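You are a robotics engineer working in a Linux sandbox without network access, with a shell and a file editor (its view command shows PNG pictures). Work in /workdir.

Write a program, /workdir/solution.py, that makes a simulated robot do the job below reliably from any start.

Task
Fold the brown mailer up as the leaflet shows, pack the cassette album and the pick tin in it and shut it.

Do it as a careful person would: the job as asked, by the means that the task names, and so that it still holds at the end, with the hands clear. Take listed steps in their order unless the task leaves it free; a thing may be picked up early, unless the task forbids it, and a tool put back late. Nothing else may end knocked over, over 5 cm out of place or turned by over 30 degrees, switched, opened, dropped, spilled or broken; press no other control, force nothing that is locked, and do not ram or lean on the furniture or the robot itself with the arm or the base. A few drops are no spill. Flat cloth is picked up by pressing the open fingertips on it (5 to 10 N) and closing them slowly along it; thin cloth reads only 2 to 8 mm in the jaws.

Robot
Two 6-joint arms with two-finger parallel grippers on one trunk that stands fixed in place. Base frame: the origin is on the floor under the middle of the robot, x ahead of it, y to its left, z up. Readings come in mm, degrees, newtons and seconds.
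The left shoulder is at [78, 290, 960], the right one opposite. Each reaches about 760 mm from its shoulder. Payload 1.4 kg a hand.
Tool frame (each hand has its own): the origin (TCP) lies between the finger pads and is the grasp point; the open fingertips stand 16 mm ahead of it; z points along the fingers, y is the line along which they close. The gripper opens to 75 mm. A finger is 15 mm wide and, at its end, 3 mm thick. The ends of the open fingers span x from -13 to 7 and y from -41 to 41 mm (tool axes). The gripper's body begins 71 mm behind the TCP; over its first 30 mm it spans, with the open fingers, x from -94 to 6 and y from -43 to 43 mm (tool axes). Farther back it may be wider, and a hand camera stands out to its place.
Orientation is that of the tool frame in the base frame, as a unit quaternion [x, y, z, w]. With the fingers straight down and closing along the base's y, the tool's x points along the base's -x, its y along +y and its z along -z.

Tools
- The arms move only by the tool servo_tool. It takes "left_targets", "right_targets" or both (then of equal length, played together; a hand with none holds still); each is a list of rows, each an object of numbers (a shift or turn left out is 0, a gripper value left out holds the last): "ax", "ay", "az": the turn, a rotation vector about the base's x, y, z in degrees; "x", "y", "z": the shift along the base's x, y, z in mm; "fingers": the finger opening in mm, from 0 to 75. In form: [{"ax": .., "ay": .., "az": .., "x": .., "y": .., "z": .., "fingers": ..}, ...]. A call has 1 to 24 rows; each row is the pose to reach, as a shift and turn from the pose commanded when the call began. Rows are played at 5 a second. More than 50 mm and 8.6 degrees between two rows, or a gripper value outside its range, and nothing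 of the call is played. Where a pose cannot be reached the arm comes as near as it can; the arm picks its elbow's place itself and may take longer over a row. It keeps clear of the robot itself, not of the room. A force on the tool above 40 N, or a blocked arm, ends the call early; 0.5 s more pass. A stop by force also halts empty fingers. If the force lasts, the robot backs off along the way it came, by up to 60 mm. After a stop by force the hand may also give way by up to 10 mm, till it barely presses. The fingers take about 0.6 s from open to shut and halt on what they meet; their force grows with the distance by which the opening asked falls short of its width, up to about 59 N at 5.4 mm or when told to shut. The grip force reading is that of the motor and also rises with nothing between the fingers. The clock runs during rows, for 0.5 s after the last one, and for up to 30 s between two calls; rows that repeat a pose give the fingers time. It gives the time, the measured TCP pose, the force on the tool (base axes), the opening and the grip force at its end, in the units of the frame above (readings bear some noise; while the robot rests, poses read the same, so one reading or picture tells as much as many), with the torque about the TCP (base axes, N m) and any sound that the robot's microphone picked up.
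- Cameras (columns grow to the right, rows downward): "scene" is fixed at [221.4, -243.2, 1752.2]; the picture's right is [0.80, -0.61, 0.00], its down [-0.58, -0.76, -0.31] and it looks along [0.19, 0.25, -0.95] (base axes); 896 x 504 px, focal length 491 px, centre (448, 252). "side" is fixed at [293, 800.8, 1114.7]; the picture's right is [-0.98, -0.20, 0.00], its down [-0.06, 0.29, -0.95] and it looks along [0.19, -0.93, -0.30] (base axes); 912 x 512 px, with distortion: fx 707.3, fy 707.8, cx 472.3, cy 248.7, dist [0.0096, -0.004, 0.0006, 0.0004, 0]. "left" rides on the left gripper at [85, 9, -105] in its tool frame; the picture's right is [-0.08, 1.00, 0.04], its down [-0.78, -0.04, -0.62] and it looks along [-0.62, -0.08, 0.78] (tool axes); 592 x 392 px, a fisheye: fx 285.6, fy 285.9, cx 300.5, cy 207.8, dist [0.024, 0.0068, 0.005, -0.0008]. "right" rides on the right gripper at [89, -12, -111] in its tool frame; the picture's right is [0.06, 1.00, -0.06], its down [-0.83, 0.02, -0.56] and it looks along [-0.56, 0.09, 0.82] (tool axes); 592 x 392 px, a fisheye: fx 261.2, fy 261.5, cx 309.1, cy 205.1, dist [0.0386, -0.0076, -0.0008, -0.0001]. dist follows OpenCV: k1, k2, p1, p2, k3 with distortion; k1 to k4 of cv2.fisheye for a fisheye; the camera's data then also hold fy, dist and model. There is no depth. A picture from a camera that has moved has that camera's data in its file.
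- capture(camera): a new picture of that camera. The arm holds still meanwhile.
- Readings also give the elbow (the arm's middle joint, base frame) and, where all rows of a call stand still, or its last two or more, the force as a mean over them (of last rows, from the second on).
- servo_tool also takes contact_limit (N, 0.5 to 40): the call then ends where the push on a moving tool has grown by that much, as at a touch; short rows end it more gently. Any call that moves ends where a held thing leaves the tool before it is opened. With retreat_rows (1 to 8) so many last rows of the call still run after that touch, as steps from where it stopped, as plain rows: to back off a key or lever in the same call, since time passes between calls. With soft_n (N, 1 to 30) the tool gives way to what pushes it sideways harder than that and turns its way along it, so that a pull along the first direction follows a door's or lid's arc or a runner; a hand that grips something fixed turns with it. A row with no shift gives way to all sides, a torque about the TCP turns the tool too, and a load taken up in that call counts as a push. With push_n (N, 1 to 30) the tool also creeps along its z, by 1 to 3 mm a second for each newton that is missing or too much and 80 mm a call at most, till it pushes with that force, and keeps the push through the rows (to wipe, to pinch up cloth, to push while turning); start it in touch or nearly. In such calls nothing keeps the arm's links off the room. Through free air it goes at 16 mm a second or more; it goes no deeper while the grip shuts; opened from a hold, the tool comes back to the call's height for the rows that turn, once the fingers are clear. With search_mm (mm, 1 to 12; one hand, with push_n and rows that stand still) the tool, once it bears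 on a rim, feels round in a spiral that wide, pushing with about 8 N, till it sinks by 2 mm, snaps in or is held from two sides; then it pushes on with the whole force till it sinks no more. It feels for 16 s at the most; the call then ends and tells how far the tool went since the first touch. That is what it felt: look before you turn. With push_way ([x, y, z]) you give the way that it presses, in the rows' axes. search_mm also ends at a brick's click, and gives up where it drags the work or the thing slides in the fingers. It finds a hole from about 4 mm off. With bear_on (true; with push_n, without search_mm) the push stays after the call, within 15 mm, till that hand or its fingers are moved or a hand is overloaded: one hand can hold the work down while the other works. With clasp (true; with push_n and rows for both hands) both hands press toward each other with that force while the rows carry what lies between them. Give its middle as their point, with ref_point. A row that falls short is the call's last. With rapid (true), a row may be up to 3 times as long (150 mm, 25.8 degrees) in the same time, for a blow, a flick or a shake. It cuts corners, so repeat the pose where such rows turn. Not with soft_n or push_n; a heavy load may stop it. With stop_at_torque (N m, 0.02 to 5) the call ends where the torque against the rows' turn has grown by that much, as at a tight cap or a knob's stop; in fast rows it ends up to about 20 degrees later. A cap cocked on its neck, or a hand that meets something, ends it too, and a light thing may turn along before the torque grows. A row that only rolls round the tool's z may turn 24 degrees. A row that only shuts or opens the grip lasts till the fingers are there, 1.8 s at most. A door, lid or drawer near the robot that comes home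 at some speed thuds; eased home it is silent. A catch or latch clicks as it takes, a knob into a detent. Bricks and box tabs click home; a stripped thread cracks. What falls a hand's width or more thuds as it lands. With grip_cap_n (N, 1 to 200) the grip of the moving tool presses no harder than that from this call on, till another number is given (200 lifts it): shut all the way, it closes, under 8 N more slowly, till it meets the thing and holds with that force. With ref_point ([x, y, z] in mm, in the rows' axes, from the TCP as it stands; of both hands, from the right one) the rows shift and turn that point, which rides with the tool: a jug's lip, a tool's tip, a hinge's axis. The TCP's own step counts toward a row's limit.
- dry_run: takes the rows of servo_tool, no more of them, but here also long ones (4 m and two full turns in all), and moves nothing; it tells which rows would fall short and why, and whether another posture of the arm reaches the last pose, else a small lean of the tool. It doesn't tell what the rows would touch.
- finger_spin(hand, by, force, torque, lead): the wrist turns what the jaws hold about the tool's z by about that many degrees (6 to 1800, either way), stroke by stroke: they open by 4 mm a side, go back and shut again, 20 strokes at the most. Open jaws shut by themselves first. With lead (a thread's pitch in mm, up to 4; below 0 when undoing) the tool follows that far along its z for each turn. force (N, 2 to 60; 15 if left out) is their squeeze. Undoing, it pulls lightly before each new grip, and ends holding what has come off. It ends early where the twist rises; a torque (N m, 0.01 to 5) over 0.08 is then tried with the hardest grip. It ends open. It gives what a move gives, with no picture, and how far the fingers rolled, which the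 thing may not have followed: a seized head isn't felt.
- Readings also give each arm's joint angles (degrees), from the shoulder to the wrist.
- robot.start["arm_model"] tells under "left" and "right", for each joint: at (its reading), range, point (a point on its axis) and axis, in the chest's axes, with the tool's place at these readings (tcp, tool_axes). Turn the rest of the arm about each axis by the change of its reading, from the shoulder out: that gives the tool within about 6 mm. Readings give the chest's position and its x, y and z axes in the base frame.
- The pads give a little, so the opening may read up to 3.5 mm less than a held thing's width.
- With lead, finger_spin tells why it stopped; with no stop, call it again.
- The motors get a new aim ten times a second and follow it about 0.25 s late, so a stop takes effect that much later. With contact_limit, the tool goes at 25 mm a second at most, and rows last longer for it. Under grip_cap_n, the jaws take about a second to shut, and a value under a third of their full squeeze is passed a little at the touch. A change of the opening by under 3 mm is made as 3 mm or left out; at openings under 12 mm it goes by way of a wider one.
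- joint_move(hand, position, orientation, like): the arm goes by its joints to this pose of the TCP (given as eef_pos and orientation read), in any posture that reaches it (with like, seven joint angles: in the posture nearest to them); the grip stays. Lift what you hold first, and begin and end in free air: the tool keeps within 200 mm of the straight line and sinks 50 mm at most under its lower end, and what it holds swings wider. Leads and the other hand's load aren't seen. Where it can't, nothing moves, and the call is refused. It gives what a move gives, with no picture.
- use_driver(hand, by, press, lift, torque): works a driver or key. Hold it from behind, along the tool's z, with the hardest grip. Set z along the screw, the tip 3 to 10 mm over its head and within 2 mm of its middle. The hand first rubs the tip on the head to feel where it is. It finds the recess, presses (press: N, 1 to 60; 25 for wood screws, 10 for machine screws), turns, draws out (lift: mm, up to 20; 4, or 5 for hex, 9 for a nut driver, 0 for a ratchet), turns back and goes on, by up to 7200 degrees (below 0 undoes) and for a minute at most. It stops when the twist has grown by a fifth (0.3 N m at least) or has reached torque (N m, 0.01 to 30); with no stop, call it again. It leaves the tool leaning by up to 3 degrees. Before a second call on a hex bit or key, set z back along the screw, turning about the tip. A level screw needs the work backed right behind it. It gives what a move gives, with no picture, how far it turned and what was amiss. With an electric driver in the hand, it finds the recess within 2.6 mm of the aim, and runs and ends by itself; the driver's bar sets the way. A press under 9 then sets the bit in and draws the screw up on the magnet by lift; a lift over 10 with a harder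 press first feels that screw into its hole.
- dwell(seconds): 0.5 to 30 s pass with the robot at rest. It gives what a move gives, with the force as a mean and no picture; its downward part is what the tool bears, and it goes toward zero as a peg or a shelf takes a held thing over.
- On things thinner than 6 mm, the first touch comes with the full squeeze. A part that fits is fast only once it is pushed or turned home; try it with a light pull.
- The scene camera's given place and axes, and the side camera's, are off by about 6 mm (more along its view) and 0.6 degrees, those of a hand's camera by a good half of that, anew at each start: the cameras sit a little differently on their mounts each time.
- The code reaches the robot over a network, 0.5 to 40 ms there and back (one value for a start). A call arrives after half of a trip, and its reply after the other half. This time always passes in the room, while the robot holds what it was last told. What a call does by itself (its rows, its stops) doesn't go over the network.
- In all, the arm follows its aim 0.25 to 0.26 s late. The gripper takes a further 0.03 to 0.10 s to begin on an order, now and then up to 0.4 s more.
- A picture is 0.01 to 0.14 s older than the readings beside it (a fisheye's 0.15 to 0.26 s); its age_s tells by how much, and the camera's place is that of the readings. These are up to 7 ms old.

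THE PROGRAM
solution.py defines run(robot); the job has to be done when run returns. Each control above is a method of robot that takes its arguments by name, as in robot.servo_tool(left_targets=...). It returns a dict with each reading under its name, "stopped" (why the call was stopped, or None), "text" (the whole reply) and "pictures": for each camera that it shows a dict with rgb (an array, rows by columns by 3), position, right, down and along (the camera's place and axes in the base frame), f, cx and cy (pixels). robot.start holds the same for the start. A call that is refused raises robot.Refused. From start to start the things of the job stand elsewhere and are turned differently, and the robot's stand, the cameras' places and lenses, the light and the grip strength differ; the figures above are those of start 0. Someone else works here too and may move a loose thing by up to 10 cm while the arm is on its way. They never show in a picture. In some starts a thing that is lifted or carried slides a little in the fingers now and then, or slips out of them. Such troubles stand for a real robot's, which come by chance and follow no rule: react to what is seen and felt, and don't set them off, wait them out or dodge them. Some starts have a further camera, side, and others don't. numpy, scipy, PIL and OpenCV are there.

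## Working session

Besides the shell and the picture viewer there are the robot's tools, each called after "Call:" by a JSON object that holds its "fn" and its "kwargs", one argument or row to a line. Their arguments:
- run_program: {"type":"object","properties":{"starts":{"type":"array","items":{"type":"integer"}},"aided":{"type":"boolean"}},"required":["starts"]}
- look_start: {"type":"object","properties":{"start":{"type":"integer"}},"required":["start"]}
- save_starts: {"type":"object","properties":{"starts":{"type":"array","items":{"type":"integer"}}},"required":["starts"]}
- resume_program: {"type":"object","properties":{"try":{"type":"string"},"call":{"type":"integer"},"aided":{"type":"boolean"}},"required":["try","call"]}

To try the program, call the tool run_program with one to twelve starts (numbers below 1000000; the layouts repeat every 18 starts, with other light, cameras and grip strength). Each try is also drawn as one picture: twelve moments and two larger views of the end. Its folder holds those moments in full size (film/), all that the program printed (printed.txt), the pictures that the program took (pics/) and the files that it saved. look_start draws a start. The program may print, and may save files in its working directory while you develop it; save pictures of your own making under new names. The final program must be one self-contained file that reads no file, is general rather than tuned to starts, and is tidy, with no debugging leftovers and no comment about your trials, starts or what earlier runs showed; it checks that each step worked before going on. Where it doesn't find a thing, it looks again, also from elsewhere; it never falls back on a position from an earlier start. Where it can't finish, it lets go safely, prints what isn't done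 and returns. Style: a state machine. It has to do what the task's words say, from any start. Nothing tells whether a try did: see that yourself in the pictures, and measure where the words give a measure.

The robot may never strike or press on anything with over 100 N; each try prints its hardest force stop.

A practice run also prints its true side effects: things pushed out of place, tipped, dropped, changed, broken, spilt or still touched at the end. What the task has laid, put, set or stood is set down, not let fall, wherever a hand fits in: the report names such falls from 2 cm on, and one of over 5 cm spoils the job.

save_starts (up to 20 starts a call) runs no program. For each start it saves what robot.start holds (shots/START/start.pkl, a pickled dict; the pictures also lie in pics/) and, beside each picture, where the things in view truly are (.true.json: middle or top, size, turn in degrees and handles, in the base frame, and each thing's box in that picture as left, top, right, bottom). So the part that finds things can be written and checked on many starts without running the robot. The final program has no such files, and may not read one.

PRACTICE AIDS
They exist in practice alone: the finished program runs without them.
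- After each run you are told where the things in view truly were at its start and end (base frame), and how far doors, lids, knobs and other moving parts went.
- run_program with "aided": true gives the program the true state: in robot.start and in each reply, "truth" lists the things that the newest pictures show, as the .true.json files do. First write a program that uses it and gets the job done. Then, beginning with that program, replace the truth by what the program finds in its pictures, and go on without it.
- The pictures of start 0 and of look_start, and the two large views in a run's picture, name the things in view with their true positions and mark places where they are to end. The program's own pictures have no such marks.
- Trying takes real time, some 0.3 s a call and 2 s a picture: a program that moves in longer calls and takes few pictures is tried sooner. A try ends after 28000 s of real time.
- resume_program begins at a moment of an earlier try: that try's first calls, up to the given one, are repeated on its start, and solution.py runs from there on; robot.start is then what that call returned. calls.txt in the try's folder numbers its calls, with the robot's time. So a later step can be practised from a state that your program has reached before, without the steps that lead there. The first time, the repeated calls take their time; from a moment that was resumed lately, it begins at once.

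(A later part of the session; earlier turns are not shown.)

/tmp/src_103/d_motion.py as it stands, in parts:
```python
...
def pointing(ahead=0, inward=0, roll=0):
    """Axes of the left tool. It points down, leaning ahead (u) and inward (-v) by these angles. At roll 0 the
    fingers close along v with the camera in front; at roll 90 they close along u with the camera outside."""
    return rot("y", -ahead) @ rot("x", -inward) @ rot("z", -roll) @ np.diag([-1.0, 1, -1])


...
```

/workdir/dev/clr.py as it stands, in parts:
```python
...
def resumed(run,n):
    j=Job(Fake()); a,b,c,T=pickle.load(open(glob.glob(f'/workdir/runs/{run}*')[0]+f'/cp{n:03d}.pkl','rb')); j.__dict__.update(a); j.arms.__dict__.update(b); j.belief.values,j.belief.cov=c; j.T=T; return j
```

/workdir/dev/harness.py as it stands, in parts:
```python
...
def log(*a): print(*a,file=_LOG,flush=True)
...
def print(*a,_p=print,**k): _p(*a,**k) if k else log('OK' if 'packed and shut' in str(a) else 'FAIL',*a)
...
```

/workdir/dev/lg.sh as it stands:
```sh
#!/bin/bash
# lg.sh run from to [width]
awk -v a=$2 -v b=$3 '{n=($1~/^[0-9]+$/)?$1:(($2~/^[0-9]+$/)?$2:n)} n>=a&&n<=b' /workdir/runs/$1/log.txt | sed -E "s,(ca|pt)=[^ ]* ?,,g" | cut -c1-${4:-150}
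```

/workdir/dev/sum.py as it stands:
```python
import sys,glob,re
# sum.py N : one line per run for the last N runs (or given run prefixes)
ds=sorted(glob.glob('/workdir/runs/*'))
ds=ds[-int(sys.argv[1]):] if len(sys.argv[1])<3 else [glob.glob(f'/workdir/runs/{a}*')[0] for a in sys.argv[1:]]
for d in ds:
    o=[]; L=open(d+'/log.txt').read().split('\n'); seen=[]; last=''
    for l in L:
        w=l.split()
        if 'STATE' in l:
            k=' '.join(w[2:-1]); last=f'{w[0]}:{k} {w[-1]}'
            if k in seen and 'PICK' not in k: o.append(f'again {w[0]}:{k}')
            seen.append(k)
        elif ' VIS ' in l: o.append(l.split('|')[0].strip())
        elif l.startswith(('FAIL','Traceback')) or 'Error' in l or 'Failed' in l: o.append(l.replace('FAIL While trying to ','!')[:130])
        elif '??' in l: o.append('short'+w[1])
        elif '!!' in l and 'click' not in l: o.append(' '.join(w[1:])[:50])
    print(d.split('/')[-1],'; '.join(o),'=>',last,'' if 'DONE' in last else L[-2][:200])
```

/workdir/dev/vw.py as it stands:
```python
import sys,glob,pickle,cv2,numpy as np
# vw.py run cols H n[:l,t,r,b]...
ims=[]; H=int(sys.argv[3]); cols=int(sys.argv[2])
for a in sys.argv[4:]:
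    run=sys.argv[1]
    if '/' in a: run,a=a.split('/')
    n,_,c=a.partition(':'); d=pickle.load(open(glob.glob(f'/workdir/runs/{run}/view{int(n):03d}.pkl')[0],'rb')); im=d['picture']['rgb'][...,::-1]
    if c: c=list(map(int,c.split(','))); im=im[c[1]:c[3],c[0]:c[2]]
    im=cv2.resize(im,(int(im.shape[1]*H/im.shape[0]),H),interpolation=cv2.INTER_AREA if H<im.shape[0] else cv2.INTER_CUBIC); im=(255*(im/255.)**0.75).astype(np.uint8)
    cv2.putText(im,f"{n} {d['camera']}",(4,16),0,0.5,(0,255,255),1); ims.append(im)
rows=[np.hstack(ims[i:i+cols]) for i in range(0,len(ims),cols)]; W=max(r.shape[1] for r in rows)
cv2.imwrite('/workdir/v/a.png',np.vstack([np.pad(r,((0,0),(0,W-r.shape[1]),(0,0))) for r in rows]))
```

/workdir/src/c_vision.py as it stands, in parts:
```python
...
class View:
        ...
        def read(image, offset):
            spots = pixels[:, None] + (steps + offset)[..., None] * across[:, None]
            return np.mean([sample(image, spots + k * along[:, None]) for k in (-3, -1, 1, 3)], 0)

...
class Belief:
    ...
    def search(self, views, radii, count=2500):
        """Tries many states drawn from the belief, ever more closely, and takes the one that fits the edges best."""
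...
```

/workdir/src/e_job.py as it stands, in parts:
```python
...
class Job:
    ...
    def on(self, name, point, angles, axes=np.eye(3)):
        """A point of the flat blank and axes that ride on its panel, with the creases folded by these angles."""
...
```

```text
truly, parts that move: brown mailer right front ear turns from 90 (shut) to 0 (open) degrees: -0 at the start, -31.1 to 154.7 on the way, 89.5 at the end; brown mailer right wall top turns from 90 (shut) to 0 (open) degrees: 0 at the start, 0 to 101.8 on the way, 80.9 at the end; brown mailer right inner wall turns from 90 (shut) to 0 (open) degrees: 0 at the start, -1.7 to 107.7 on the way, 98.3 at the end; brown mailer right outer wall turns from 90 (shut) to 0 (open) degrees: -0 at the start, -0 to 90.4 on the way, 89.6 at the end; brown mailer front wall turns from 90 (shut) to 0 (open) degrees: 0 at the start, 0 to 147.8 on the way, 89.3 at the end; brown mailer right back ear turns from 90 (shut) to 0 (open) degrees: 0 at the start, -17.3 to 148.2 on the way, 89.5 at the end; brown mailer left front ear turns from 90 (shut) to 0 (open) degrees: -0 at the start, -31.1 to 155.8 on the way, 89.5 at the end; brown mailer left outer wall turns from 90 (shut) to 0 (open) degrees: -0 at the start, -0 to 90.4 on the way, 89.6 at the end

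start 52: the program ran to its end; ended at 958 s after 449 calls; force stops 0; side effects: none; picture: runs/108_start52/film.png
truly, at the start (base frame, mm): brown mailer middle [332.0, -42.0, 735.0], turned -94.0 degrees; cassette album middle [445.0, 255.0, 771.0], turned -90.0 degrees; brown mailer inside top [336.0, -42.0, 737.0], turned -94.0 degrees; pick tin middle [329.0, -445.0, 742.0], turned 75.0 degrees; brown mailer right inner wall middle [318.0, -235.0, 735.0], turned to 0.0 degrees (shut 90.0, open 0.0); brown mailer right wall top middle [320.0, -203.0, 735.0], turned to 0.0 degrees (shut 90.0, open 0.0); brown mailer right outer wall middle [323.0, -170.0, 735.0], turned to 0.0 degrees (shut 90.0, open 0.0); brown mailer right front ear middle [233.0, -158.0, 735.0], turned to -0.0 degrees (shut 90.0, open 0.0); brown mailer right back ear middle [413.0, -171.0, 735.0], turned to 0.0 degrees (shut 90.0, open 0.0); brown mailer right lid wing middle [506.0, -164.0, 735.0], turned to 0.0 degrees (shut 90.0, open 0.0); brown mailer front wall middle [241.0, -36.0, 735.0], turned to 0.0 degrees (shut 90.0, open 0.0); brown mailer back wall middle [423.0, -49.0, 735.0], turned to -0.0 degrees (shut 90.0, open 0.0); brown mailer lid middle [512.0, -55.0, 735.0], turned to -0.0 degrees (shut 90.0, open 0.0); snare drum first tension screw middle [559.0, 651.0, 697.0], turned to -0.0 degrees (shut 0.0, open 360.0); snare drum second tension screw middle [641.0, 470.0, 697.0], turned to -0.0 degrees (shut 0.0, open 360.0); brown mailer left inner wall middle [345.0, 151.0, 735.0], turned to 0.0 degrees (shut 90.0, open 0.0)
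truly, at the end (base frame, mm): brown mailer middle [409.0, -13.0, 735.0], turned -92.0 degrees; cassette album middle [430.0, -15.0, 746.0], turned -91.0 degrees; brown mailer inside top [413.0, -13.0, 737.0], turned -92.0 degrees; pick tin middle [418.0, -17.0, 763.0], turned -2.0 degrees; brown mailer right wall top middle [406.0, -109.0, 795.0], turned to 80.1 degrees (shut 90.0, open 0.0); brown mailer right front ear middle [372.0, -108.0, 764.0], turned to 89.5 degrees (shut 90.0, open 0.0); brown mailer right outer wall middle [406.0, -112.0, 765.0], turned to 89.6 degrees (shut 90.0, open 0.0); brown mailer right inner wall middle [406.0, -105.0, 766.0], turned to 99.1 degrees (shut 90.0, open 0.0); brown mailer right lid wing middle [407.0, -101.0, 770.0], turned to 89.0 degrees (shut 90.0, open 0.0); brown mailer left wall top middle [411.0, 82.0, 795.0], turned to 80.2 degrees (shut 90.0, open 0.0); brown mailer right back ear middle [440.0, -110.0, 763.0], turned to 89.6 degrees (shut 90.0, open 0.0); brown mailer left front ear middle [377.0, 83.0, 764.0], turned to 89.5 degrees (shut 90.0, open 0.0); brown mailer left outer wall middle [411.0, 86.0, 765.0], turned to 89.6 degrees (shut 90.0, open 0.0); brown mailer left inner wall middle [411.0, 79.0, 766.0], turned to 99.0 degrees (shut 90.0, open 0.0); brown mailer left lid wing middle [412.0, 75.0, 770.0], turned to 89.0 degrees (shut 90.0, open 0.0); brown mailer left back ear middle [446.0, 81.0, 763.0], turned to 89.6 degrees (shut 90.0, open 0.0)
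truly, parts that move: brown mailer right inner wall turns from 90 (shut) to 0 (open) degrees: 0 at the start, -3.4 to 107.7 on the way, 99.1 at the end; brown mailer right wall top turns from 90 (shut) to 0 (open) degrees: 0 at the start, 0 to 103.2 on the way, 80.1 at the end; brown mailer right outer wall turns from 90 (shut) to 0 (open) degrees: 0 at the start, 0 to 90.5 on the way, 89.6 at the end; brown mailer right front ear turns from 90 (shut) to 0 (open) degrees: -0 at the start, -30.3 to 153.8 on the way, 89.5 at the end; brown mailer right back ear turns from 90 (shut) to 0 (open) degrees: 0 at the start, -18.3 to 150.6 on the way, 89.6 at the end; brown mailer right lid wing turns from 90 (shut) to 0 (open) degrees: 0 at the start, 0 to 162.3 on the way, 89 at the end; brown mailer front wall turns from 90 (shut) to 0 (open) degrees: 0 at the start, 0 to 147.6 on the way, 89.3 at the end; brown mailer back wall turns from 90 (shut) to 0 (open) degrees: -0 at the start, -0 to 143 on the way, 90.7 at the end
```

```bash
cd /workdir && python3 dev/sum.py 12
```

```text
108_start22 257 VIS 36 e(5 0 0) lbe:74/84; !pick up the tin: the tin is not where it should be; again 303:FIND_THINGS; short384; short385 => 399:DONE t=855 
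108_start23 again 55:HOOK_WING; 244 VIS 73 e(2 -1 0) rlw:25/12; again 340:FOLD_WING right; !shut the lid: the fingers didn't get astride the tuck flap; again 399:SHUT_LID left; !shut the lid: the fingers didn't get astride the tuck flap; again 407:RECOVER; again 418:SHUT_LID left; !shut the lid: the fingers didn't get astride the tuck flap; again 426:RECOVER; 437 VIS 61 e(0 -2 0) llw:91/84; again 437:SHUT_LID left; 444 VIS 43 e(0 -3 0) llw:92/84; 448 VIS 44 e(1 -2 0) llw:93/84; 455 VIS 63 e(0 -2 0) llw:93/84; !shut the lid: the lid doesn't go down; again 461:RECOVER; !get clear of the mailer and look at it: the mailer is not to be made out; again 472:RECOVER; 483 VIS 72 e(-5 -2 -1) T:56/64 llw:74/84; again 483:FOLD_WING right; 503 VIS 35 e(-1 -8 -1) llw:73/84; again 503:FOLD_WING left; 514 VIS 49 e(0 -2 0) llw:72/84; again 522:SHUT_LID left; 534 stopped in row 6 (left hand): the held thing l => 549:DONE t=1188 
108_start26 again 66:HOOK_WING; 383 stopped in row 5 (left hand): the held thing l => 398:DONE t=958 
108_start28 again 60:HOOK_WING; again 75:HOOK_WING; 92 VIS 25 e(-1 3 0) rlw:29/37; 159 VIS 29 e(-4 2 0) F:89/82; 260 VIS 35 e(-1 2 1) lbe:80/69; 271 VIS 34 e(0 3 0) lbe:79/69; again 283:HOOK_SIDE left; 309 VIS 39 e(-2 4 0) lwt:49/42; !shut the lid: the fingers didn't get astride the tuck flap; again 420:SHUT_LID left; 423 VIS 57 e(-1 1 1) llw:95/86; !shut the lid: the lid doesn't go down; again 429:RECOVER; 440 VIS 58 e(-3 2 0) llw:96/86; again 440:FOLD_WING right; 447 VIS 35 e(-3 3 0) llw:95/86; 451 VIS 35 e(-3 1 0) llw:97/86; 459 VIS 29 e(-3 1 0) llw:97/86; again 459:FOLD_WING left; 470 VIS 32 e(-2 2 0) llw:99/86; 478 VIS 32 e(-2 7 0); again 478:SHUT_LID left => 505:DONE t=1141 
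108_start32 256 VIS 55 e(0 -1 0) lbe:75/86; 360 stopped in row 6 (left hand): the held thing l => 375:DONE t=866 
108_start35 again 59:HOOK_WING; 322 stopped in row 22 (right hand): the held thing; !pack the tin: a move was stopped: stopped in row 22 (right hand): the held thing left the tool; the commanded pose is now the mea; again 334:FIND_THINGS; again 351:PACK tin right; 375 VIS 39 e(5 -1 0) rlw:84/76; !shut the lid: the lid doesn't go down; again 419:RECOVER; !get clear of the mailer and look at it: the mailer is not to be made out; again 431:RECOVER; again 442:FOLD_WING right; short443; short444; 451 VIS 7 e(9 -6 -4) L:14/-9 rwt:80/94 riw:99/86; 455 VIS 9 e(6 -8 -3) L:10/-16 rlw:79/88 rwt:80/94 riw:99/86; 459 VIS 26 e(4 -4 -2) rlw:31/87 rwt:80/94 riw:99/86; 463 VIS 26 e(4 -4 0) rlw:32/76 rwt:80/94 riw:99/86; short464; 472 VIS 32 e(1 -5 -1) rlw:87/76 rwt:80/94; again 472:FOLD_WING left; 483 VIS 43 e(-1 -3 -1) rlw:86/76 rwt:80/94 riw:99/86; 487 VIS 43 e(1 -3 -1) rlw:86/76 rwt:80/94 riw:99/86; 490 stopped in row 10 (left hand): the held thing ; 495 VIS 46 e(0 -3 0) rlw:86/76 rwt:80/94 riw:99/86; again 495:SHUT_LID left; 502 VIS 64 e(0 -4 -1) rlw:86/76 rwt:80/94 riw:99/86; !shut the lid: the lid doesn't go down; again 511:RECOVER; 522 VIS 39 e(0 -5 0) T:26/103 rlw:86/70 rwt:80/94; again 522:FOLD_WING right; 530 VIS 17 e(5 -9 0) rlw:82/70 rwt:80/94; 534 VIS 11 e(6 -11 0) rlw:81/70 rwt:80/94; 542 VIS 29 e(0 -10 -1) rwt:80/94; again 542:FOLD_WING left; 553 VIS 38 e(1 -4 0) rwt:80/94 riw:99/85; 561 VIS 39 e(0 -3 -1) rwt:80/94 riw:99/85; again 561:BEND_TUCK left; !fold the tuck flap: the left hand missed the tuck flap; again 564:RECOVER; 575 VIS 72 e(-4 -4 -1) llw:95/88 rwt:80/94 riw:99/85; again 575:SHUT_LID left; 578 VIS 72 e(-3 -4 -1) llw:95/88 rwt:80/94 riw:99/85; 587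 stopped in row 15 (left hand): the force on th; !shut the lid: a move was stopped: stopped in row 15 (left hand): the force on the tool passed its limit at 42 N (the readings are; again 587:RECOVER; !get clear of the mailer and look at it: the mailer is not to be made out; again 598:RECOVER; 609 VIS 64 e(-2 -3 -1) llw:96/81; again 609:SHUT_LID left; short610; short611; short612; 620 VIS 44 e(-4 -8 -1) rwt:80/94 riw:99/86; 624 VIS 43 e(-5 -8 -1) rwt:80/94 riw:99/86; 631 VIS 82 e(-5 -4 -2) llw:96/81 rwt:80/94 riw:99/86; !shut the lid: the lid doesn't go down; again 640:RECOVER; !get clear of the mailer and look at it: the mailer is not to be made out; again 652:RECOVER; 663 VIS 65 e(1 -4 -1) rlw:82/72; again 663:FOLD_WING right; 668 stopped in row 15 (left hand): the force on th; !fold in the lid's right wing: a move was stopped: stopped in row 15 (left hand): the force on the tool passed its limit at 41 N (; again 668:RECOVER; 679 VIS 53 e(2 -3 -1) llw:71/58 rwt:80/94; again 679:FOLD_WING right; 687 VIS 29 e(2 -3 -1) T:97/112 rwt:80/94 riw:99/86; 691 VIS 28 e(1 -3 0) T:97/115 rwt:80/94 riw:99/86; 695 VIS 27 e(1 -2 -1) T:97/114 rwt:80/94 riw:99/86; 698 stopped in row 10 (right hand): the held thing; 703 VIS 34 e(1 -6 -1) rwt:80/94; again 703:FOLD_WING left; 714 VIS 47 e(1 -6 -1) rwt:80/94 riw:99/86; 722 VIS 45 e(0 -5 0) rwt:80/94 riw:99/86; again 722:SHUT_LID left; 729 VIS 69 e(-2 -6 -1) rlw:91/84 rwt:80/94 riw:99/86; 747 VIS 58 e(-2 -6 0) rwt:80/94 riw:99/85; 752 VIS 60 e(-2 -6 0) rwt:80/94 riw:99/85; again 752:SHUT_LID left; FAIL Could not shut the lid. Not done: shut the mailer. => 752:SHUT_LID left t=1775 END bm=[413,-31,746]-95/0 ca=[430,-30,756]-93/90 pt=[445,-25,772]87/0 riw=85 rwt=94 rfe=90 liw=96 row=90 lwt=83 low=90 rbe=90 lfe=90 F=90 rlw=87 B=91 lbe=90 llw=88 L=41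 T=103
108_start36 again 57:HOOK_WING => 391:DONE t=878 
108_start39 again 56:HOOK_WING; 128 stopped in row 4 (right hand): the force on th; !fold up the front wall: a move was stopped: stopped in row 4 (right hand): the force on the tool passed its limit at 40 N (the re; again 139:FOLD_FRONT; 328 VIS 48 e(-1 -4 0) rlw:48/29; !pick up the tin: the tin is not where it should be; again 331:RECOVER; 342 VIS 75 e(0 -5 0) rlw:37/29; again 342:FIND_THINGS; 422 stopped in row 7 (left hand): the held thing l => 437:DONE t=924 
108_start43 251 VIS 47 e(5 -2 -1) lbe:76/86; 354 stopped in row 6 (left hand): the held thing l => 369:DONE t=804 
108_start47 again 56:HOOK_WING; short84; short85; 268 VIS 41 e(3 -2 0) lwt:53/43; !shut the lid: the fingers didn't get astride the tuck flap; again 382:SHUT_LID left; 403 VIS 62 e(0 -4 0) rlw:80/89 => 405:DONE t=853 
108_start51 249 VIS 45 e(3 3 0) lwt:49/41; 351 stopped in row 6 (left hand): the held thing l; 364 VIS 49 e(0 0 0) rlw:81/89; 375 VIS 57 e(1 0 0) rlw:81/89 => 377:DONE t=864 
108_start52 again 27:FIND_THINGS; again 67:HOOK_WING; !pick up the tin: the tin is not where it should be; again 336:FIND_THINGS; 434 VIS 60 e(4 -1 1) rlw:81/89; 445 VIS 58 e(3 -1 0) rlw:81/89 => 447:DONE t=944 
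```

```bash
cd /workdir && for s in 22 23 26 28 32 35 36 39 43 47 51 52; do echo "== $s"; awk '/STATE BEND_TUCK/{f=1} f' runs/108_start$s/log.txt | grep -E "bend_tuck|squeeze|lower_lid|FAIL" | sed -E "s,(ca|pt|bm|riw|rwt|liw|lwt|F|B)=[^ ]* ?,,g" | sed -n '2,8p' | cut -c1-100; done
```

```text
== 22
367 bend_tuck l(100 52 157) g2 e(0 7 5) F(-4 2 4)  L=-24 T=115
368 bend_tuck l(-5 78 191) g40 e(-2 3 -3) F(1 -1 -1)  L=-4 T=60
382 squeeze_tuck l(37 -1 148) g55 e(0 -1 2) F(0 0 4)  L=6 T=115
383 squeeze_tuck l(30 -2 141) g30 e(2 -3 5) F(2 0 5)  L=8 T=138
384 lower_lid l(3 -3 126) g30 e(5 -3 8) F(1 0 6)  L=29 T=137
388 lower_lid l(-26 0 69) g30 e(-2 0 -2) F(-1 -1 3)  rlw=89 L=76 llw=89 T=135
== 23
372 bend_tuck l(120 46 163) g2 e(2 5 5) F(-4 3 3)  L=-28 T=119
373 bend_tuck l(8 72 201) g40 e(0 2 0) F(1 -1 -1)  L=-6 T=64
387 squeeze_tuck l(55 2 157) g51 e(5 2 -1) F(0 0 0)  L=-8 T=92
388 squeeze_tuck l(53 -1 153) g48 e(20 1 2) F(2 3 5)  L=-10 T=99
FAIL While trying to shut the lid: the fingers didn't get astride the tuck flap
406 squeeze_tuck l(54 4 154) g52 e(8 4 -3) F(1 -1 0)  L=-7
407 squeeze_tuck l(51 -1 148) g44 e(23 2 -4) F(5 0 1)  L=-11 T=72
== 26
367 bend_tuck l(102 44 151) g2 e(2 1 3) F(-4 4 3)  L=-29 T=117
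368 bend_tuck l(-4 74 190) g40 e(0 2 0) F(1 -1 -1)  L=-7 T=62
382 squeeze_tuck l(42 0 139) g54 e(1 0 -6) F(0 0 3)  L=-1 T=121
383 squeeze_tuck l(40 -3 137) g31 e(9 -3 -4) F(1 1 1)  L=0 T=137
384 lower_lid l(-3 -2 115) g31 e(-1 -2 1) F(1 0 4)  L=34
387 lower_lid l(-29 0 64) g31 e(-6 0 -5) F(-1 0 3)  rlw=89 L=77 T=134
== 28
393 bend_tuck l(96 48 147) g2 e(1 4 4) F(-4 4 3)  lbe=89 rbe=89 L=-27 T=117
394 bend_tuck l(-5 75 182) g40 e(0 2 -1) F(1 -1 -1)  rbe=90 L=-6 T=62
408 squeeze_tuck l(41 4 128) g55 e(6 4 -8) F(1 0 1)  L=-7
409 squeeze_tuck l(38 -2 129) g43 e(18 2 -7) F(5 1 0)  L=-12
FAIL While trying to shut the lid: the fingers didn't get astride the tuck flap
427 squeeze_tuck l(52 4 136) g54 e(8 4 -4) F(0 0 0)  
428 squeeze_tuck l(43 -3 141) g35 e(17 1 5) F(4 1 9)  L=-8 T=37
== 32
344 bend_tuck l(105 50 157) g2 e(2 4 2) F(-4 3 2)  L=-26 T=118
345 bend_tuck l(-3 77 197) g40 e(-2 1 0) F(1 -1 -1)  L=-7 T=64
359 squeeze_tuck l(47 1 150) g54 e(1 1 -2) F(-1 1 3)  L=-2 T=117
360 squeeze_tuck l(42 -1 146) g31 e(8 -1 1) F(1 1 3)  L=1 T=135
361 lower_lid l(-3 -1 121) g30 e(0 -1 1) F(0 0 5)  L=34 T=136
364 lower_lid l(-31 1 65) g30 e(-5 1 -6) F(-1 0 4)  rlw=89 llw=89 L=79 T=133
== 35
399 bend_tuck l(106 41 164) g2 e(1 4 4) F(-3 3 2)  L=-24 T=115
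400 bend_tuck l(-3 70 200) g40 e(-3 3 -2) F(1 -1 -1)  L=-3 T=62
414 squeeze_tuck l(40 1 151) g55 e(1 1 -3) F(-2 1 3)  L=3 T=118
415 squeeze_tuck l(35 -1 148) g31 e(7 1 -1) F(3 0 3)  L=6 T=137
416 lower_lid l(10 0 129) g31 e(13 0 5) F(4 0 4)  rlw=78 L=23 T=143
419 lower_lid l(-1 -9 119) g35 e(26 -9 45) F(4 6 22)  rlw=81 L=29 T=172
FAIL While trying to shut the lid: the lid doesn't go down
== 36
360 bend_tuck l(101 47 154) g2 e(0 5 5) F(-4 3 3)  L=-26 T=116
361 bend_tuck l(-2 73 190) g40 e(1 2 -1) F(1 -1 -1)  L=-5 T=62
375 squeeze_tuck l(43 0 143) g54 e(4 0 -1) F(0 1 4)  L=2 T=119
376 squeeze_tuck l(34 -2 136) g31 e(8 -2 1) F(3 1 5)  L=5 T=137
377 lower_lid l(1 -2 115) g31 e(3 -2 0) F(1 0 4)  L=33 T=139
380 lower_lid l(-24 0 64) g30 e(-1 0 -5) F(-2 1 6)  rlw=89 L=78 llw=89 T=137
== 39
406 bend_tuck l(104 47 147) g2 e(2 3 4) F(-4 5 3)  rbe=89 L=-28 T=117
407 bend_tuck l(-3 74 184) g40 e(-1 1 -1) F(1 -1 -1)  rbe=90 L=-5 T=62
421 squeeze_tuck l(42 1 136) g53 e(3 1 -4) F(-2 1 3)  L=1 T=120
422 squeeze_tuck l(37 -1 134) g30 e(10 -1 -3) F(3 1 3)  L=2 T=137
423 lower_lid l(-2 -2 113) g30 e(0 -2 1) F(1 0 5)  L=32
426 lower_lid l(-29 0 61) g30 e(-6 0 -5) F(0 -1 3)  llw=88 L=78 T=135
== 43
338 bend_tuck l(101 48 152) g2 e(1 4 4) F(-4 4 2)  L=-27 T=116
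339 bend_tuck l(-6 76 191) g40 e(-2 3 0) F(1 -1 0)  L=-6 T=62
353 squeeze_tuck l(44 -1 140) g54 e(3 -1 -5) F(-1 1 3)  L=-1 T=123
354 squeeze_tuck l(37 -2 139) g31 e(8 -3 -3) F(0 1 0)  L=1 T=137
355 lower_lid l(-3 -2 116) g30 e(-1 -2 1) F(0 0 6)  L=34
358 lower_lid l(-28 0 66) g31 e(-5 0 -4) F(0 -1 3)  rlw=89 llw=89 L=77 T=135
== 47
355 bend_tuck l(107 40 142) g2 e(2 3 2) F(-4 2 2)  rbe=89 L=-32 T=119
356 bend_tuck l(-2 67 179) g40 e(-1 1 -3) F(1 -1 -1)  rbe=90 L=-8 T=63
370 squeeze_tuck l(47 2 133) g52 e(5 2 -7) F(0 0 1)  L=-9
371 squeeze_tuck l(43 -2 131) g44 e(16 0 -8) F(5 0 0)  L=-13 T=70
FAIL While trying to shut the lid: the fingers didn't get astride the tuck flap
389 squeeze_tuck l(47 2 138) g52 e(2 2 -3) F(0 0 3)  L=-2 T=119
390 squeeze_tuck l(40 -1 135) g28 e(8 0 -1) F(4 0 3)  L=-1 T=136
== 51
335 bend_tuck l(106 43 156) g2 e(1 3 2) F(-4 3 3)  L=-27 T=117
336 bend_tuck l(0 70 200) g40 e(1 1 3) F(1 -1 -1)  L=-7 T=63
350 squeeze_tuck l(45 2 149) g54 e(1 2 -2) F(-1 0 4)  L=-2 T=118
351 squeeze_tuck l(40 -3 144) g31 e(7 -1 0) F(1 1 2)  L=2 T=136
352 lower_lid l(0 -3 123) g31 e(3 -3 3) F(1 0 5)  L=29 T=139
355 lower_lid l(-34 0 64) g31 e(-8 0 -7) F(0 -1 2)  rlw=89 llw=89 L=79 T=135
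== 52
405 bend_tuck l(111 44 162) g2 e(1 2 4) F(-4 3 3)  L=-26 T=117
406 bend_tuck l(-1 70 198) g40 e(-3 -1 -3) F(1 -1 -1)  L=-3 T=62
420 squeeze_tuck l(39 0 151) g55 e(0 0 -2) F(0 0 4)  L=6 T=119
421 squeeze_tuck l(35 -2 147) g30 e(5 -2 1) F(1 1 2)  T=139
422 lower_lid l(-3 -2 125) g30 e(0 -2 1) F(2 -1 3)  L=33 llw=86 T=140
425 lower_lid l(-34 1 67) g30 e(-5 1 -6) F(0 -1 3)  rlw=89 L=77 llw=89 T=137
```

```bash
cd /workdir && cat > dev/sq.py <<'P'
from dev.clr import *
import re
for run in sys.argv[1:]:
  for d in sorted(glob.glob(f'/workdir/runs/{run}*')):
    L=open(d+'/log.txt').read().split('\n')
    k=[i for i,l in enumerate(L) if ' squeeze_tuck ' in l]
    if not k: continue
    n=int(L[k[0]].split()[0]); name=d.split('/')[-1]
    out=f'{name} '
    for m in (n-1,n,n+1):
        try: j=resumed(name,m)
        except Exception: continue
        B=j.belief; T=j.T; a,b,h=B['size']; t=lambda x:T[x]['now']
        if m==n-1:
            out+=f"h{h:.0f} bel B{B['back']:.1f} L{B['lid']:.1f} T{B['tuck']:.0f} true B{t('B'):.1f} L{t('L'):.1f} T{t('T'):.0f} |"; x0=T['bm']['centre'][0]; continue
        l=[x for x in L if x.startswith(f'{m} squeeze')]
        if not l: continue
        u,v,z,g=map(float,re.search(r'l\((\S+) (\S+) (\S+)\) g(\d+)',l[0]).groups())
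        A=pointing(-14,44,90); f=np.array([u,v,z])-A[:,1]*g/2
        c=j.on('lid',(3*b+h-6,0,0),(t('B'),t('L')))[0]+[T['bm']['centre'][0]-x0,0,0]
        out+=f" r{np.hypot(*(f-c)[[0,2]]):.0f}/{.83*h:.0f} L{t('L'):.0f} T{t('T'):.0f}"
    print(out)
P
python3 -m dev.sq 107 108 103; dev/lg.sh 108_start35 352 420 130; dev/lg.sh 108_start23 322 345 130;  dev/lg.sh 108_start23 455 461 130
```

```text
107_start41 h55 bel B90.3 L-1.0 T65 true B90.7 L-2.0 T63 | r45/46 L4 T120
108_start22 h61 bel B90.4 L-1.4 T61 true B90.7 L-3.3 T61 | r40/51 L6 T115 r35/51 L8 T138
108_start23 h55 bel B90.2 L-4.8 T68 true B90.7 L-6.4 T64 | r53/46 L-8 T92 r56/46 L-10 T99
108_start26 h60 bel B90.0 L-4.9 T62 true B90.8 L-7.0 T62 | r47/50 L-1 T121 r39/50 L0 T137
108_start28 h58 bel B89.1 L-1.7 T65 true B90.7 L-5.8 T62 | r58/48 L-7 T62 r56/48 L-12 T62
108_start32 h60 bel B90.5 L-5.7 T65 true B90.7 L-6.7 T64 | r47/50 L-2 T117 r38/50 L1 T135
108_start35 h62 bel B90.2 L-0.9 T63 true B90.8 L-2.6 T62 | r48/51 L3 T118 r38/51 L6 T137
108_start36 h59 bel B90.3 L-3.1 T64 true B90.8 L-5.2 T62 | r41/49 L2 T119 r38/49 L5 T137
108_start39 h57 bel B89.9 L-3.4 T62 true B90.7 L-5.7 T61 | r44/47 L1 T120 r37/47 L2 T137
108_start43 h61 bel B90.3 L-4.6 T68 true B90.7 L-5.9 T61 | r45/50 L-1 T123 r38/50 L1 T137
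108_start47 h55 bel B89.8 L-5.0 T69 true B90.7 L-8.0 T63 | r55/46 L-9 T63 r58/46 L-13 T70
108_start51 h60 bel B90.1 L-4.6 T67 true B90.7 L-6.7 T63 | r47/50 L-2 T118 r39/50 L2 T136
108_start52 h60 bel B90.1 L-1.0 T64 true B90.8 L-3.4 T62 | r43/50 L6 T119 r38/50 L6 T139
353 travel r(31 0 48) g15 e(-3 0 -2) F(0 0 0)  
354 tip_in r(41 0 38) g15 e(3 0 2) F(-1 1 1)  
355 tip_in r(19 0 56) g36 e(0 0 0) F(1 -1 -1)  
356 tip_in r(-10 -1 121) g36 e(1 -1 2) F(0 0 -1)  
359 SEE 48 e(4 -1 0)  |  |  1s
359 STATE FOLD_WING right t=766
360 travel r(4 201 112) g61 e(4 1 2) F(-2 0 0)  
361 travel l(-66 42 74) g36 e(-4 0 0) F(0 0 1)  
362 hold_front l(-60 42 35) g36 e(1 0 1) F(-1 0 1)  
364 hold_front l(-62 43 33) g2 e(0 1 -1) F(1 -1 11)  bm=[407,-22,746]-92/1 
367 SEE 47 e(4 -1 0)  | F:89 |  1s
368 travel r(86 152 131) g13 e(-2 -1 0) F(-1 0 0)  bm=[407,-22,746]-92/0 
369 fold_wing r(59 82 117) g66 e(1 -3 -1) F(-2 3 0)  bm=[408,-22,746]-92/0 rlw=99 L=0
370 fold_wing r(59 53 116) g18 e(6 2 0) F(0 7 2)  bm=[413,-17,746]-88/0 rlw=149 L=4
371 fold_wing r(55 98 116) g56 e(2 1 -2) F(-2 0 0)  bm=[412,-17,746]-89/0 rlw=76 L=1
372 fold_wing r(-1 160 145) g56 e(-1 0 -1) F(1 0 0)  B=91
375 VIS 39 e(5 -1 0) rlw:84/76 | rlw:84 L:1 |  3s
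375 STATE FOLD_WING left t=799
376 let_go l(-61 41 35) g2 e(2 0 2) F(1 0 3)  
378 let_go l(-57 76 80) g32 e(2 1 1) F(1 -1 -1)  
379 travel l(3 202 112) g59 e(3 2 2) F(-1 0 0)  
380 travel r(-65 42 71) g35 e(-3 0 -3) F(0 0 1)  
381 hold_front r(-61 42 36) g35 e(1 0 2) F(1 0 1)  
383 hold_front r(-63 43 34) g2 e(0 2 0) F(2 -1 9)  
386 SEE 47 e(4 -2 0)  | F:89 |  1s
387 travel l(89 153 131) g13 e(2 0 0) F(-2 0 0)  
388 fold_wing l(54 81 119) g67 e(-3 -4 1) F(-1 2 0)  bm=[413,-18,746]-89/0 llw=101 L=0
389 fold_wing l(53 51 114) g14 e(0 0 -2) F(-1 4 1)  bm=[413,-19,746]-90/0 llw=163 L=4 T=-1
390 fold_wing l(53 97 119) g56 e(1 -1 2) F(-1 -1 0)  llw=86 L=1
391 fold_wing l(-4 158 143) g56 e(-3 -1 -3) F(1 0 0)  
394 SEE 34 e(5 -2 0)  | llw:88 L:3 |  3s
394 STATE BEND_TUCK left t=837
395 travel l(45 57 239) g51 e(-1 -4 2) F(-2 1 -1)  T=0
396 bend_tuck l(40 40 199) g24 e(-3 3 -5) F(2 -1 0)  L=4
399 bend_tuck l(106 41 164) g2 e(1 4 4) F(-3 3 2)  B=85 L=-24 T=115
400 bend_tuck l(-3 70 200) g40 e(-3 3 -2) F(1 -1 -1)  B=91 L=-3 T=62
403 SEE 43 e(5 -3 0)  | T:63 L:-1 |  3s
403 STATE SHUT_LID left t=858
404 let_go r(-62 40 36) g2 e(1 -2 2) F(-2 1 0)  bm=[414,-19,746]-90/0
406 let_go r(-55 72 82) g33 e(6 -2 1) F(0 0 -1)  
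407 travel r(6 200 112) g59 e(6 0 2) F(-1 0 0)  
410 SEE 62 e(4 -2 -1)  |  |  1s
411 travel r(-95 16 17) g4 e(-7 1 -3) F(0 0 1)  
412 shut_lid r(-67 15 20) g4 e(5 0 0) F(-1 1 1)  bm=[414,-18,746]-90/0 
413 travel l(58 2 215) g56 e(-1 2 -3) F(1 -1 0)  
414 squeeze_tuck l(40 1 151) g55 e(1 1 -3) F(-2 1 3)  bm=[415,-19,746]-90/0 L=3 T=118
415 squeeze_tuck l(35 -1 148) g31 e(7 1 -1) F(3 0 3)  bm=[414,-18,746]-90/0 F=90 L=6 T=137
416 lower_lid l(10 0 129) g31 e(13 0 5) F(4 0 4)  bm=[412,-17,746]-89/0 rlw=78 L=23 T=143
417 shut_lid r(-76 156 63) g4 e(7 1 3) F(2 0 0)  bm=[410,-17,746]-89/0 T=144
418 travel r(5 200 111) g60 e(5 0 1) F(-1 0 0)  bm=[409,-17,746]-89/0 rlw=79
419 lower_lid l(-1 -9 119) g35 e(26 -9 45) F(4 6 22)  bm=[384,-22,748]-89/2 riw=84 rwt=96 rlw=81 L=29 T=172
FAIL While trying to shut the lid: the lid doesn't go down
419 STATE RECOVER t=898
420 let_go l(4 -8 126) g35 e(6 0 8) F(-4 6 13)  bm=[386,-23,748]-88/2 riw=85
324 SEE 63 e(1 -2 0)  |  |  1s
324 STATE FOLD_WING right t=705
325 travel r(1 199 109) g60 e(1 -1 -1) F(0 0 0)  
326 travel l(-66 43 68) g37 e(-1 -2 0) F(0 0 1)  
327 hold_front l(-64 48 28) g37 e(1 3 1) F(0 0 1)  
329 hold_front l(-65 48 27) g2 e(0 4 -1) F(1 0 12)  F=89
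332 SEE 44 e(0 -2 0)  | F:90 |  1s
333 travel r(92 152 120) g13 e(1 2 1) F(0 0 0)  
334 fold_wing r(78 93 107) g61 e(14 4 1) F(0 6 2)  bm=[420,3,747]-89/0 rlw=70 L=9
335 fold_wing r(74 73 98) g14 e(17 13 -5) F(0 10 1)  bm=[424,10,748]-86/1 rlw=51 F=90 L=10
336 fold_wing r(68 103 108) g51 e(9 1 3) F(1 0 0)  bm=[417,4,750]-90/2 rlw=40 F=91 L=7
337 fold_wing r(8 164 135) g51 e(3 0 1) F(2 0 0)  bm=[417,4,747]-90/0 B=91 rlw=35 F=89
340 SEE 41 e(1 -2 0)  | rlw:36 L:4 |  5s
340 STATE FOLD_WING right t=736
341 travel r(92 148 122) g13 e(1 -2 2) F(-2 0 0)  
342 fold_wing r(70 94 103) g61 e(7 6 -2) F(0 5 0)  bm=[418,4,747]-90/0 rlw=81 L=4
343 fold_wing r(59 65 99) g14 e(2 6 -5) F(0 3 1)  bm=[419,6,747]-89/0 rlw=154 L=3
344 fold_wing r(59 104 103) g51 e(1 2 -2) F(-1 1 0)  rlw=82 L=0
345 fold_wing r(4 167 131) g51 e(-1 3 -3) F(2 0 0)  
455 VIS 63 e(0 -2 0) llw:93/84 |  |  1s
456 travel r(-94 16 17) g4 e(-3 1 -3) F(0 0 1)  
457 shut_lid r(-71 13 23) g4 e(3 -2 3) F(-3 1 1)  F=90
458 travel l(74 1 220) g43 e(0 1 -3) F(2 -1 0)  L=-9
459 squeeze_tuck l(60 3 160) g52 e(8 3 1) F(0 0 0)  
460 squeeze_tuck l(52 -1 155) g36 e(19 2 5) F(4 2 9)  bm=[416,-6,747]-87/0 L=-7 T=46
461 lower_lid l(11 -5 143) g34 e(15 -5 18) F(-3 4 18)  bm=[413,-14,747]-84/0 L=16 T=41
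FAIL While trying to shut the lid: the lid doesn't go down
461 STATE RECOVER t=990
```

```bash
cd /workdir && cat > dev/wg.py <<'P'
from dev.clr import *
import re
for run in sys.argv[1:]:
  for d in sorted(glob.glob(f'/workdir/runs/{run}*')):
    L=[l for l in open(d+'/log.txt').read().split('\n') if ' fold_wing ' in l]; name=d.split('/')[-1]
    for k in range(0,min(len(L)-3,12),4):
        o=name[4:]
        for i in (0,1,3):
            l=L[k+i]; n=int(l.split()[0]); hand='left' if ' l(' in l else 'right'
            j=resumed(name,n); m=re.search(r'g\d+ e\(.*?\) F\(.*?\)',l)[0]
            w=j.T[hand[0]+'lw']['now']
            if i==0: o+=f" {hand[0]} h{j.belief['size'][2]:.0f} {m[4:]} {w:.0f}"
            if i==1: o+=f" | c{j.arms.opening[hand]:.1f} {m} {w:.0f}"
            if i==3: o+=f" | {w:.0f}"
        print(o)
P
python3 -m dev.wg 108
```

```text
start22 r h61 e(1 -3 1) F(-2 3 0) 99 | c15.2 g14 e(2 0 -1) F(-1 3 0) 163 | 87
start22 l h61 e(-1 -3 2) F(-2 2 0) 100 | c15.2 g14 e(1 1 -1) F(0 2 1) 163 | 86
start23 r h55 e(14 4 1) F(0 6 2) 70 | c13.7 g14 e(17 13 -5) F(0 10 1) 51 | 35
start23 r h55 e(7 6 -2) F(0 5 0) 81 | c13.7 g14 e(2 6 -5) F(0 3 1) 154 | 82
start23 l h55 e(0 -1 2) F(-1 3 0) 94 | c13.7 g14 e(4 4 -2) F(-2 3 1) 156 | 84
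start26 r h60 e(0 -2 2) F(-1 2 0) 96 | c14.9 g15 e(1 1 -1) F(-1 3 1) 159 | 86
start26 l h60 e(0 -4 2) F(-2 2 0) 100 | c14.9 g13 e(3 0 -1) F(-1 2 1) 163 | 89
start28 r h58 e(10 4 -2) F(0 5 1) 78 | c14.5 g12 e(0 1 -2) F(-2 2 0) 163 | 86
start28 l h58 e(1 -3 1) F(-2 3 0) 98 | c14.5 g13 e(2 0 -1) F(-2 2 0) 163 | 86
start28 r h58 e(2 -3 3) F(-2 1 0) 102 | c14.5 g14 e(4 3 0) F(-2 6 1) 156 | 88
start32 r h60 e(1 -2 0) F(-2 2 0) 95 | c14.9 g15 e(2 1 -2) F(-1 2 0) 160 | 87
start32 l h60 e(1 -3 2) F(-2 3 0) 99 | c14.9 g15 e(3 0 -1) F(0 2 1) 159 | 87
start35 r h62 e(1 -3 -1) F(-2 3 0) 99 | c15.4 g18 e(6 2 0) F(0 7 2) 149 | 76
start35 l h62 e(-3 -4 1) F(-1 2 0) 101 | c15.4 g14 e(0 0 -2) F(-1 4 1) 163 | 86
start35 r h62 e(3 3 3) F(0 4 1) 76 | c14.6 g15 e(7 15 1) F(-1 12 5) 76 | 76
start36 r h59 e(-2 -2 0) F(-1 2 1) 97 | c14.8 g13 e(-2 3 -3) F(-1 3 1) 161 | 86
start36 l h59 e(0 -2 1) F(-2 2 1) 99 | c14.8 g13 e(2 1 -1) F(-1 2 1) 163 | 88
start39 r h57 e(0 -3 0) F(-2 4 0) 99 | c14.1 g12 e(2 0 -1) F(-1 2 1) 164 | 89
start39 l h57 e(1 -2 1) F(-2 3 0) 101 | c14.1 g13 e(1 0 -1) F(-1 3 1) 164 | 87
start43 r h61 e(1 -2 0) F(-2 3 0) 96 | c15.1 g15 e(1 0 -1) F(-2 3 1) 160 | 86
start43 l h61 e(1 -3 0) F(-2 3 0) 102 | c15.1 g14 e(2 0 -2) F(-1 2 0) 164 | 87
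start47 r h55 e(1 -1 2) F(-2 3 0) 95 | c13.7 g12 e(1 -1 -1) F(0 3 1) 162 | 86
start47 l h55 e(1 -3 1) F(-2 3 0) 98 | c13.7 g7 e(3 -2 0) F(-1 3 1) 172 | 89
start51 r h60 e(1 -1 2) F(-2 2 0) 92 | c14.9 g13 e(2 4 0) F(-2 3 0) 159 | 84
start51 l h60 e(1 -2 0) F(-2 2 0) 98 | c15.0 g13 e(2 1 -2) F(0 3 1) 161 | 86
start52 r h60 e(0 -2 0) F(-1 3 1) 95 | c15.0 g13 e(2 0 -1) F(0 2 1) 162 | 86
start52 l h60 e(2 -3 1) F(-2 3 0) 98 | c15.0 g15 e(1 2 -1) F(-1 3 0) 159 | 84
```

```bash
cd /workdir && dev/lg.sh 108_start35 420 472 170; dev/lg.sh 108_start23 461 483 170; python3 dev/vw.py 108_start35 3 300 429 430 431
```

```text
420 let_go l(4 -8 126) g35 e(6 0 8) F(-4 6 13)  bm=[386,-23,748]-88/2 riw=85
422 let_go l(-30 19 140) g47 e(-2 0 -3) F(1 -1 -2)  bm=[357,5,754]-81/7 rwt=95 rlw=76 L=19 T=157
423 let_go r(6 200 111) g60 e(0 0 0) F(-1 -1 0)  
425 let_go r(-1 221 153) g72 e(1 -1 3) F(1 0 0)  
427 travel l(2 201 109) g59 e(2 1 -1) F(-2 0 0)  bm=[413,56,784]-34/39 rwt=94 B=90 llw=79 L=9 T=100
428 travel r(-2 198 110) g60 e(-2 -2 0) F(0 0 1)  bm=[413,56,784]-34/38 
FAIL While trying to get clear of the mailer and look at it: the mailer is not to be made out
431 STATE RECOVER t=916
432 let_go l(2 201 109) g59 e(0 0 0) F(-2 0 0)  
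434 let_go l(-6 223 149) g71 e(-2 0 1) F(0 0 -1)  bm=[410,52,777]-34/30 llw=69 L=8 T=95
435 let_go r(-2 198 110) g60 e(0 0 0) F(0 1 1)  
437 let_go r(-6 221 149) g72 e(3 1 1) F(0 0 -1)  
438 travel l(-138 437 187) g74 e(-5 -1 0) F(-1 -1 -1)  bm=[404,44,746]-35/0 riw=86 llw=68 L=13
439 travel r(-122 402 188) g75 e(0 0 1) F(-1 0 0)  
442 SEE 73 e(4 -2 0)  | F:89 B:91 L:12 T:95 lfe:90 lbe:90 llw:66 low:90 lwt:80 liw:99 rfe:90 rbe:90 rlw:79 row:90 rwt:80 riw:99 |  27s
442 STATE FOLD_WING right t=961
   ?? 443 ['right hand out of reach, approached as far as the arm can: row 16 (row 16: joint 4 at its end (1 is at the shoulder); short by 9.0 mm and 2.0 degrees)']
   ?? 444 ['right hand out of reach, approached as far as the arm can: row 3 (row 3: joint 4 at its end (1 is at the shoulder); short by 6.0 mm and 3.0 degrees)']
444 travel r(-69 154 83) g59 e(-69 -46 -27) F(2 2 0) M-87  
445 travel l(-59 42 72) g36 e(3 1 -2) F(-1 0 1) M-3  T=99
446 hold_front l(-62 42 35) g36 e(-1 1 1) F(0 0 1)  
448 drag l(-50 50 34) g3 e(12 8 0) F(1 5 1)  bm=[433,-11,746]-83/0 F=87 rlw=77 L=-9
451 VIS 7 e(9 -6 -4) L:14/-9 rwt:80/94 riw:99/86 | F:89 |  21s
452 drag l(-42 49 35) g3 e(20 8 1) F(6 4 -1)  bm=[423,-20,746]-84/0 F=86 rlw=88 L=-16
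455 VIS 9 e(6 -8 -3) L:10/-16 rlw:79/88 rwt:80/94 riw:99/86 | F:89 |  21s
456 drag l(-43 50 35) g3 e(19 9 1) F(1 6 2)  bm=[425,-19,747]-85/1 rlw=87
459 VIS 26 e(4 -4 -2) rlw:31/87 rwt:80/94 riw:99/86 | F:89 |  13s
460 hold_front l(-60 46 32) g2 e(2 5 -2) F(-1 1 12)  bm=[431,-18,746]-85/0 F=89 rlw=76 L=-14
463 VIS 26 e(4 -4 0) rlw:32/76 rwt:80/94 riw:99/86 | F:90 |  1s
   ?? 464 ['right hand out of reach, approached as far as the arm can: row 1 (row 1: joint 4 at its end (1 is at the shoulder); short by 11.0 mm and 0.0 degrees)']
465 travel r(88 159 129) g13 e(-13 6 5) F(1 0 0) M-11  bm=[425,-26,746]-88/0 F=90 rlw=60 B=91 L=0
466 fold_wing r(74 88 128) g62 e(3 3 3) F(0 4 1)  bm=[429,-21,746]-84/0 rlw=76 L=9 T=82
467 fold_wing r(74 66 119) g15 e(7 15 1) F(-1 12 5)  bm=[436,-8,746]-79/0 L=4
468 fold_wing r(63 98 127) g55 e(-3 0 2) F(1 0 0)  bm=[431,-13,746]-83/0 L=2
469 fold_wing r(7 158 155) g55 e(-6 -2 1) F(2 1 0)  
472 VIS 32 e(1 -5 -1) rlw:87/76 rwt:80/94 | rlw:87 L:3 |  3s
472 STATE FOLD_WING left t=1088
461 lower_lid l(11 -5 143) g34 e(15 -5 18) F(-3 4 18)  bm=[413,-14,747]-84/0 L=16 T=41
FAIL While trying to shut the lid: the lid doesn't go down
461 STATE RECOVER t=990
462 let_go l(16 -6 149) g33 e(5 0 6) F(1 0 -1)  bm=[414,-14,747]-83/0 L=14 T=42
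464 let_go l(8 21 187) g45 e(3 -1 4) F(2 -1 0)  bm=[414,-12,747]-82/0 L=2 T=54
465 let_go r(-76 14 19) g4 e(0 0 0) F(-1 0 1)  
467 let_go r(-86 42 53) g16 e(3 -1 2) F(1 -1 -1)  bm=[419,-12,747]-82/0 L=4 T=56
468 travel l(0 202 110) g60 e(0 2 0) F(0 0 0)  bm=[444,90,747]-109/0 
469 travel r(3 201 112) g60 e(3 1 2) F(-1 0 0)  B=91 L=8 T=64
FAIL While trying to get clear of the mailer and look at it: the mailer is not to be made out
472 STATE RECOVER t=1007
473 let_go l(0 201 110) g60 e(0 0 0) F(-1 0 -1)  
475 let_go l(-3 221 152) g72 e(3 -2 3) F(1 0 0)  
476 let_go r(1 199 112) g60 e(-1 -1 -1) F(2 1 1)  
478 let_go r(-6 221 150) g72 e(1 -1 0) F(0 0 -1)  
479 travel l(-134 424 193) g74 e(2 -2 5) F(-1 0 -1)  
480 travel r(-140 413 189) g75 e(-1 -1 1) F(-1 -1 -1)  
483 VIS 72 e(-5 -2 -1) T:56/64 llw:74/84 | F:89 B:90 L:8 T:56 lfe:90 lbe:90 llw:74 low:90 lwt:80 liw:99 rfe:90 rbe:90 rlw:83 row:90 rwt:80 riw:99 |  9s
483 STATE FOLD_WING right t=1052
```

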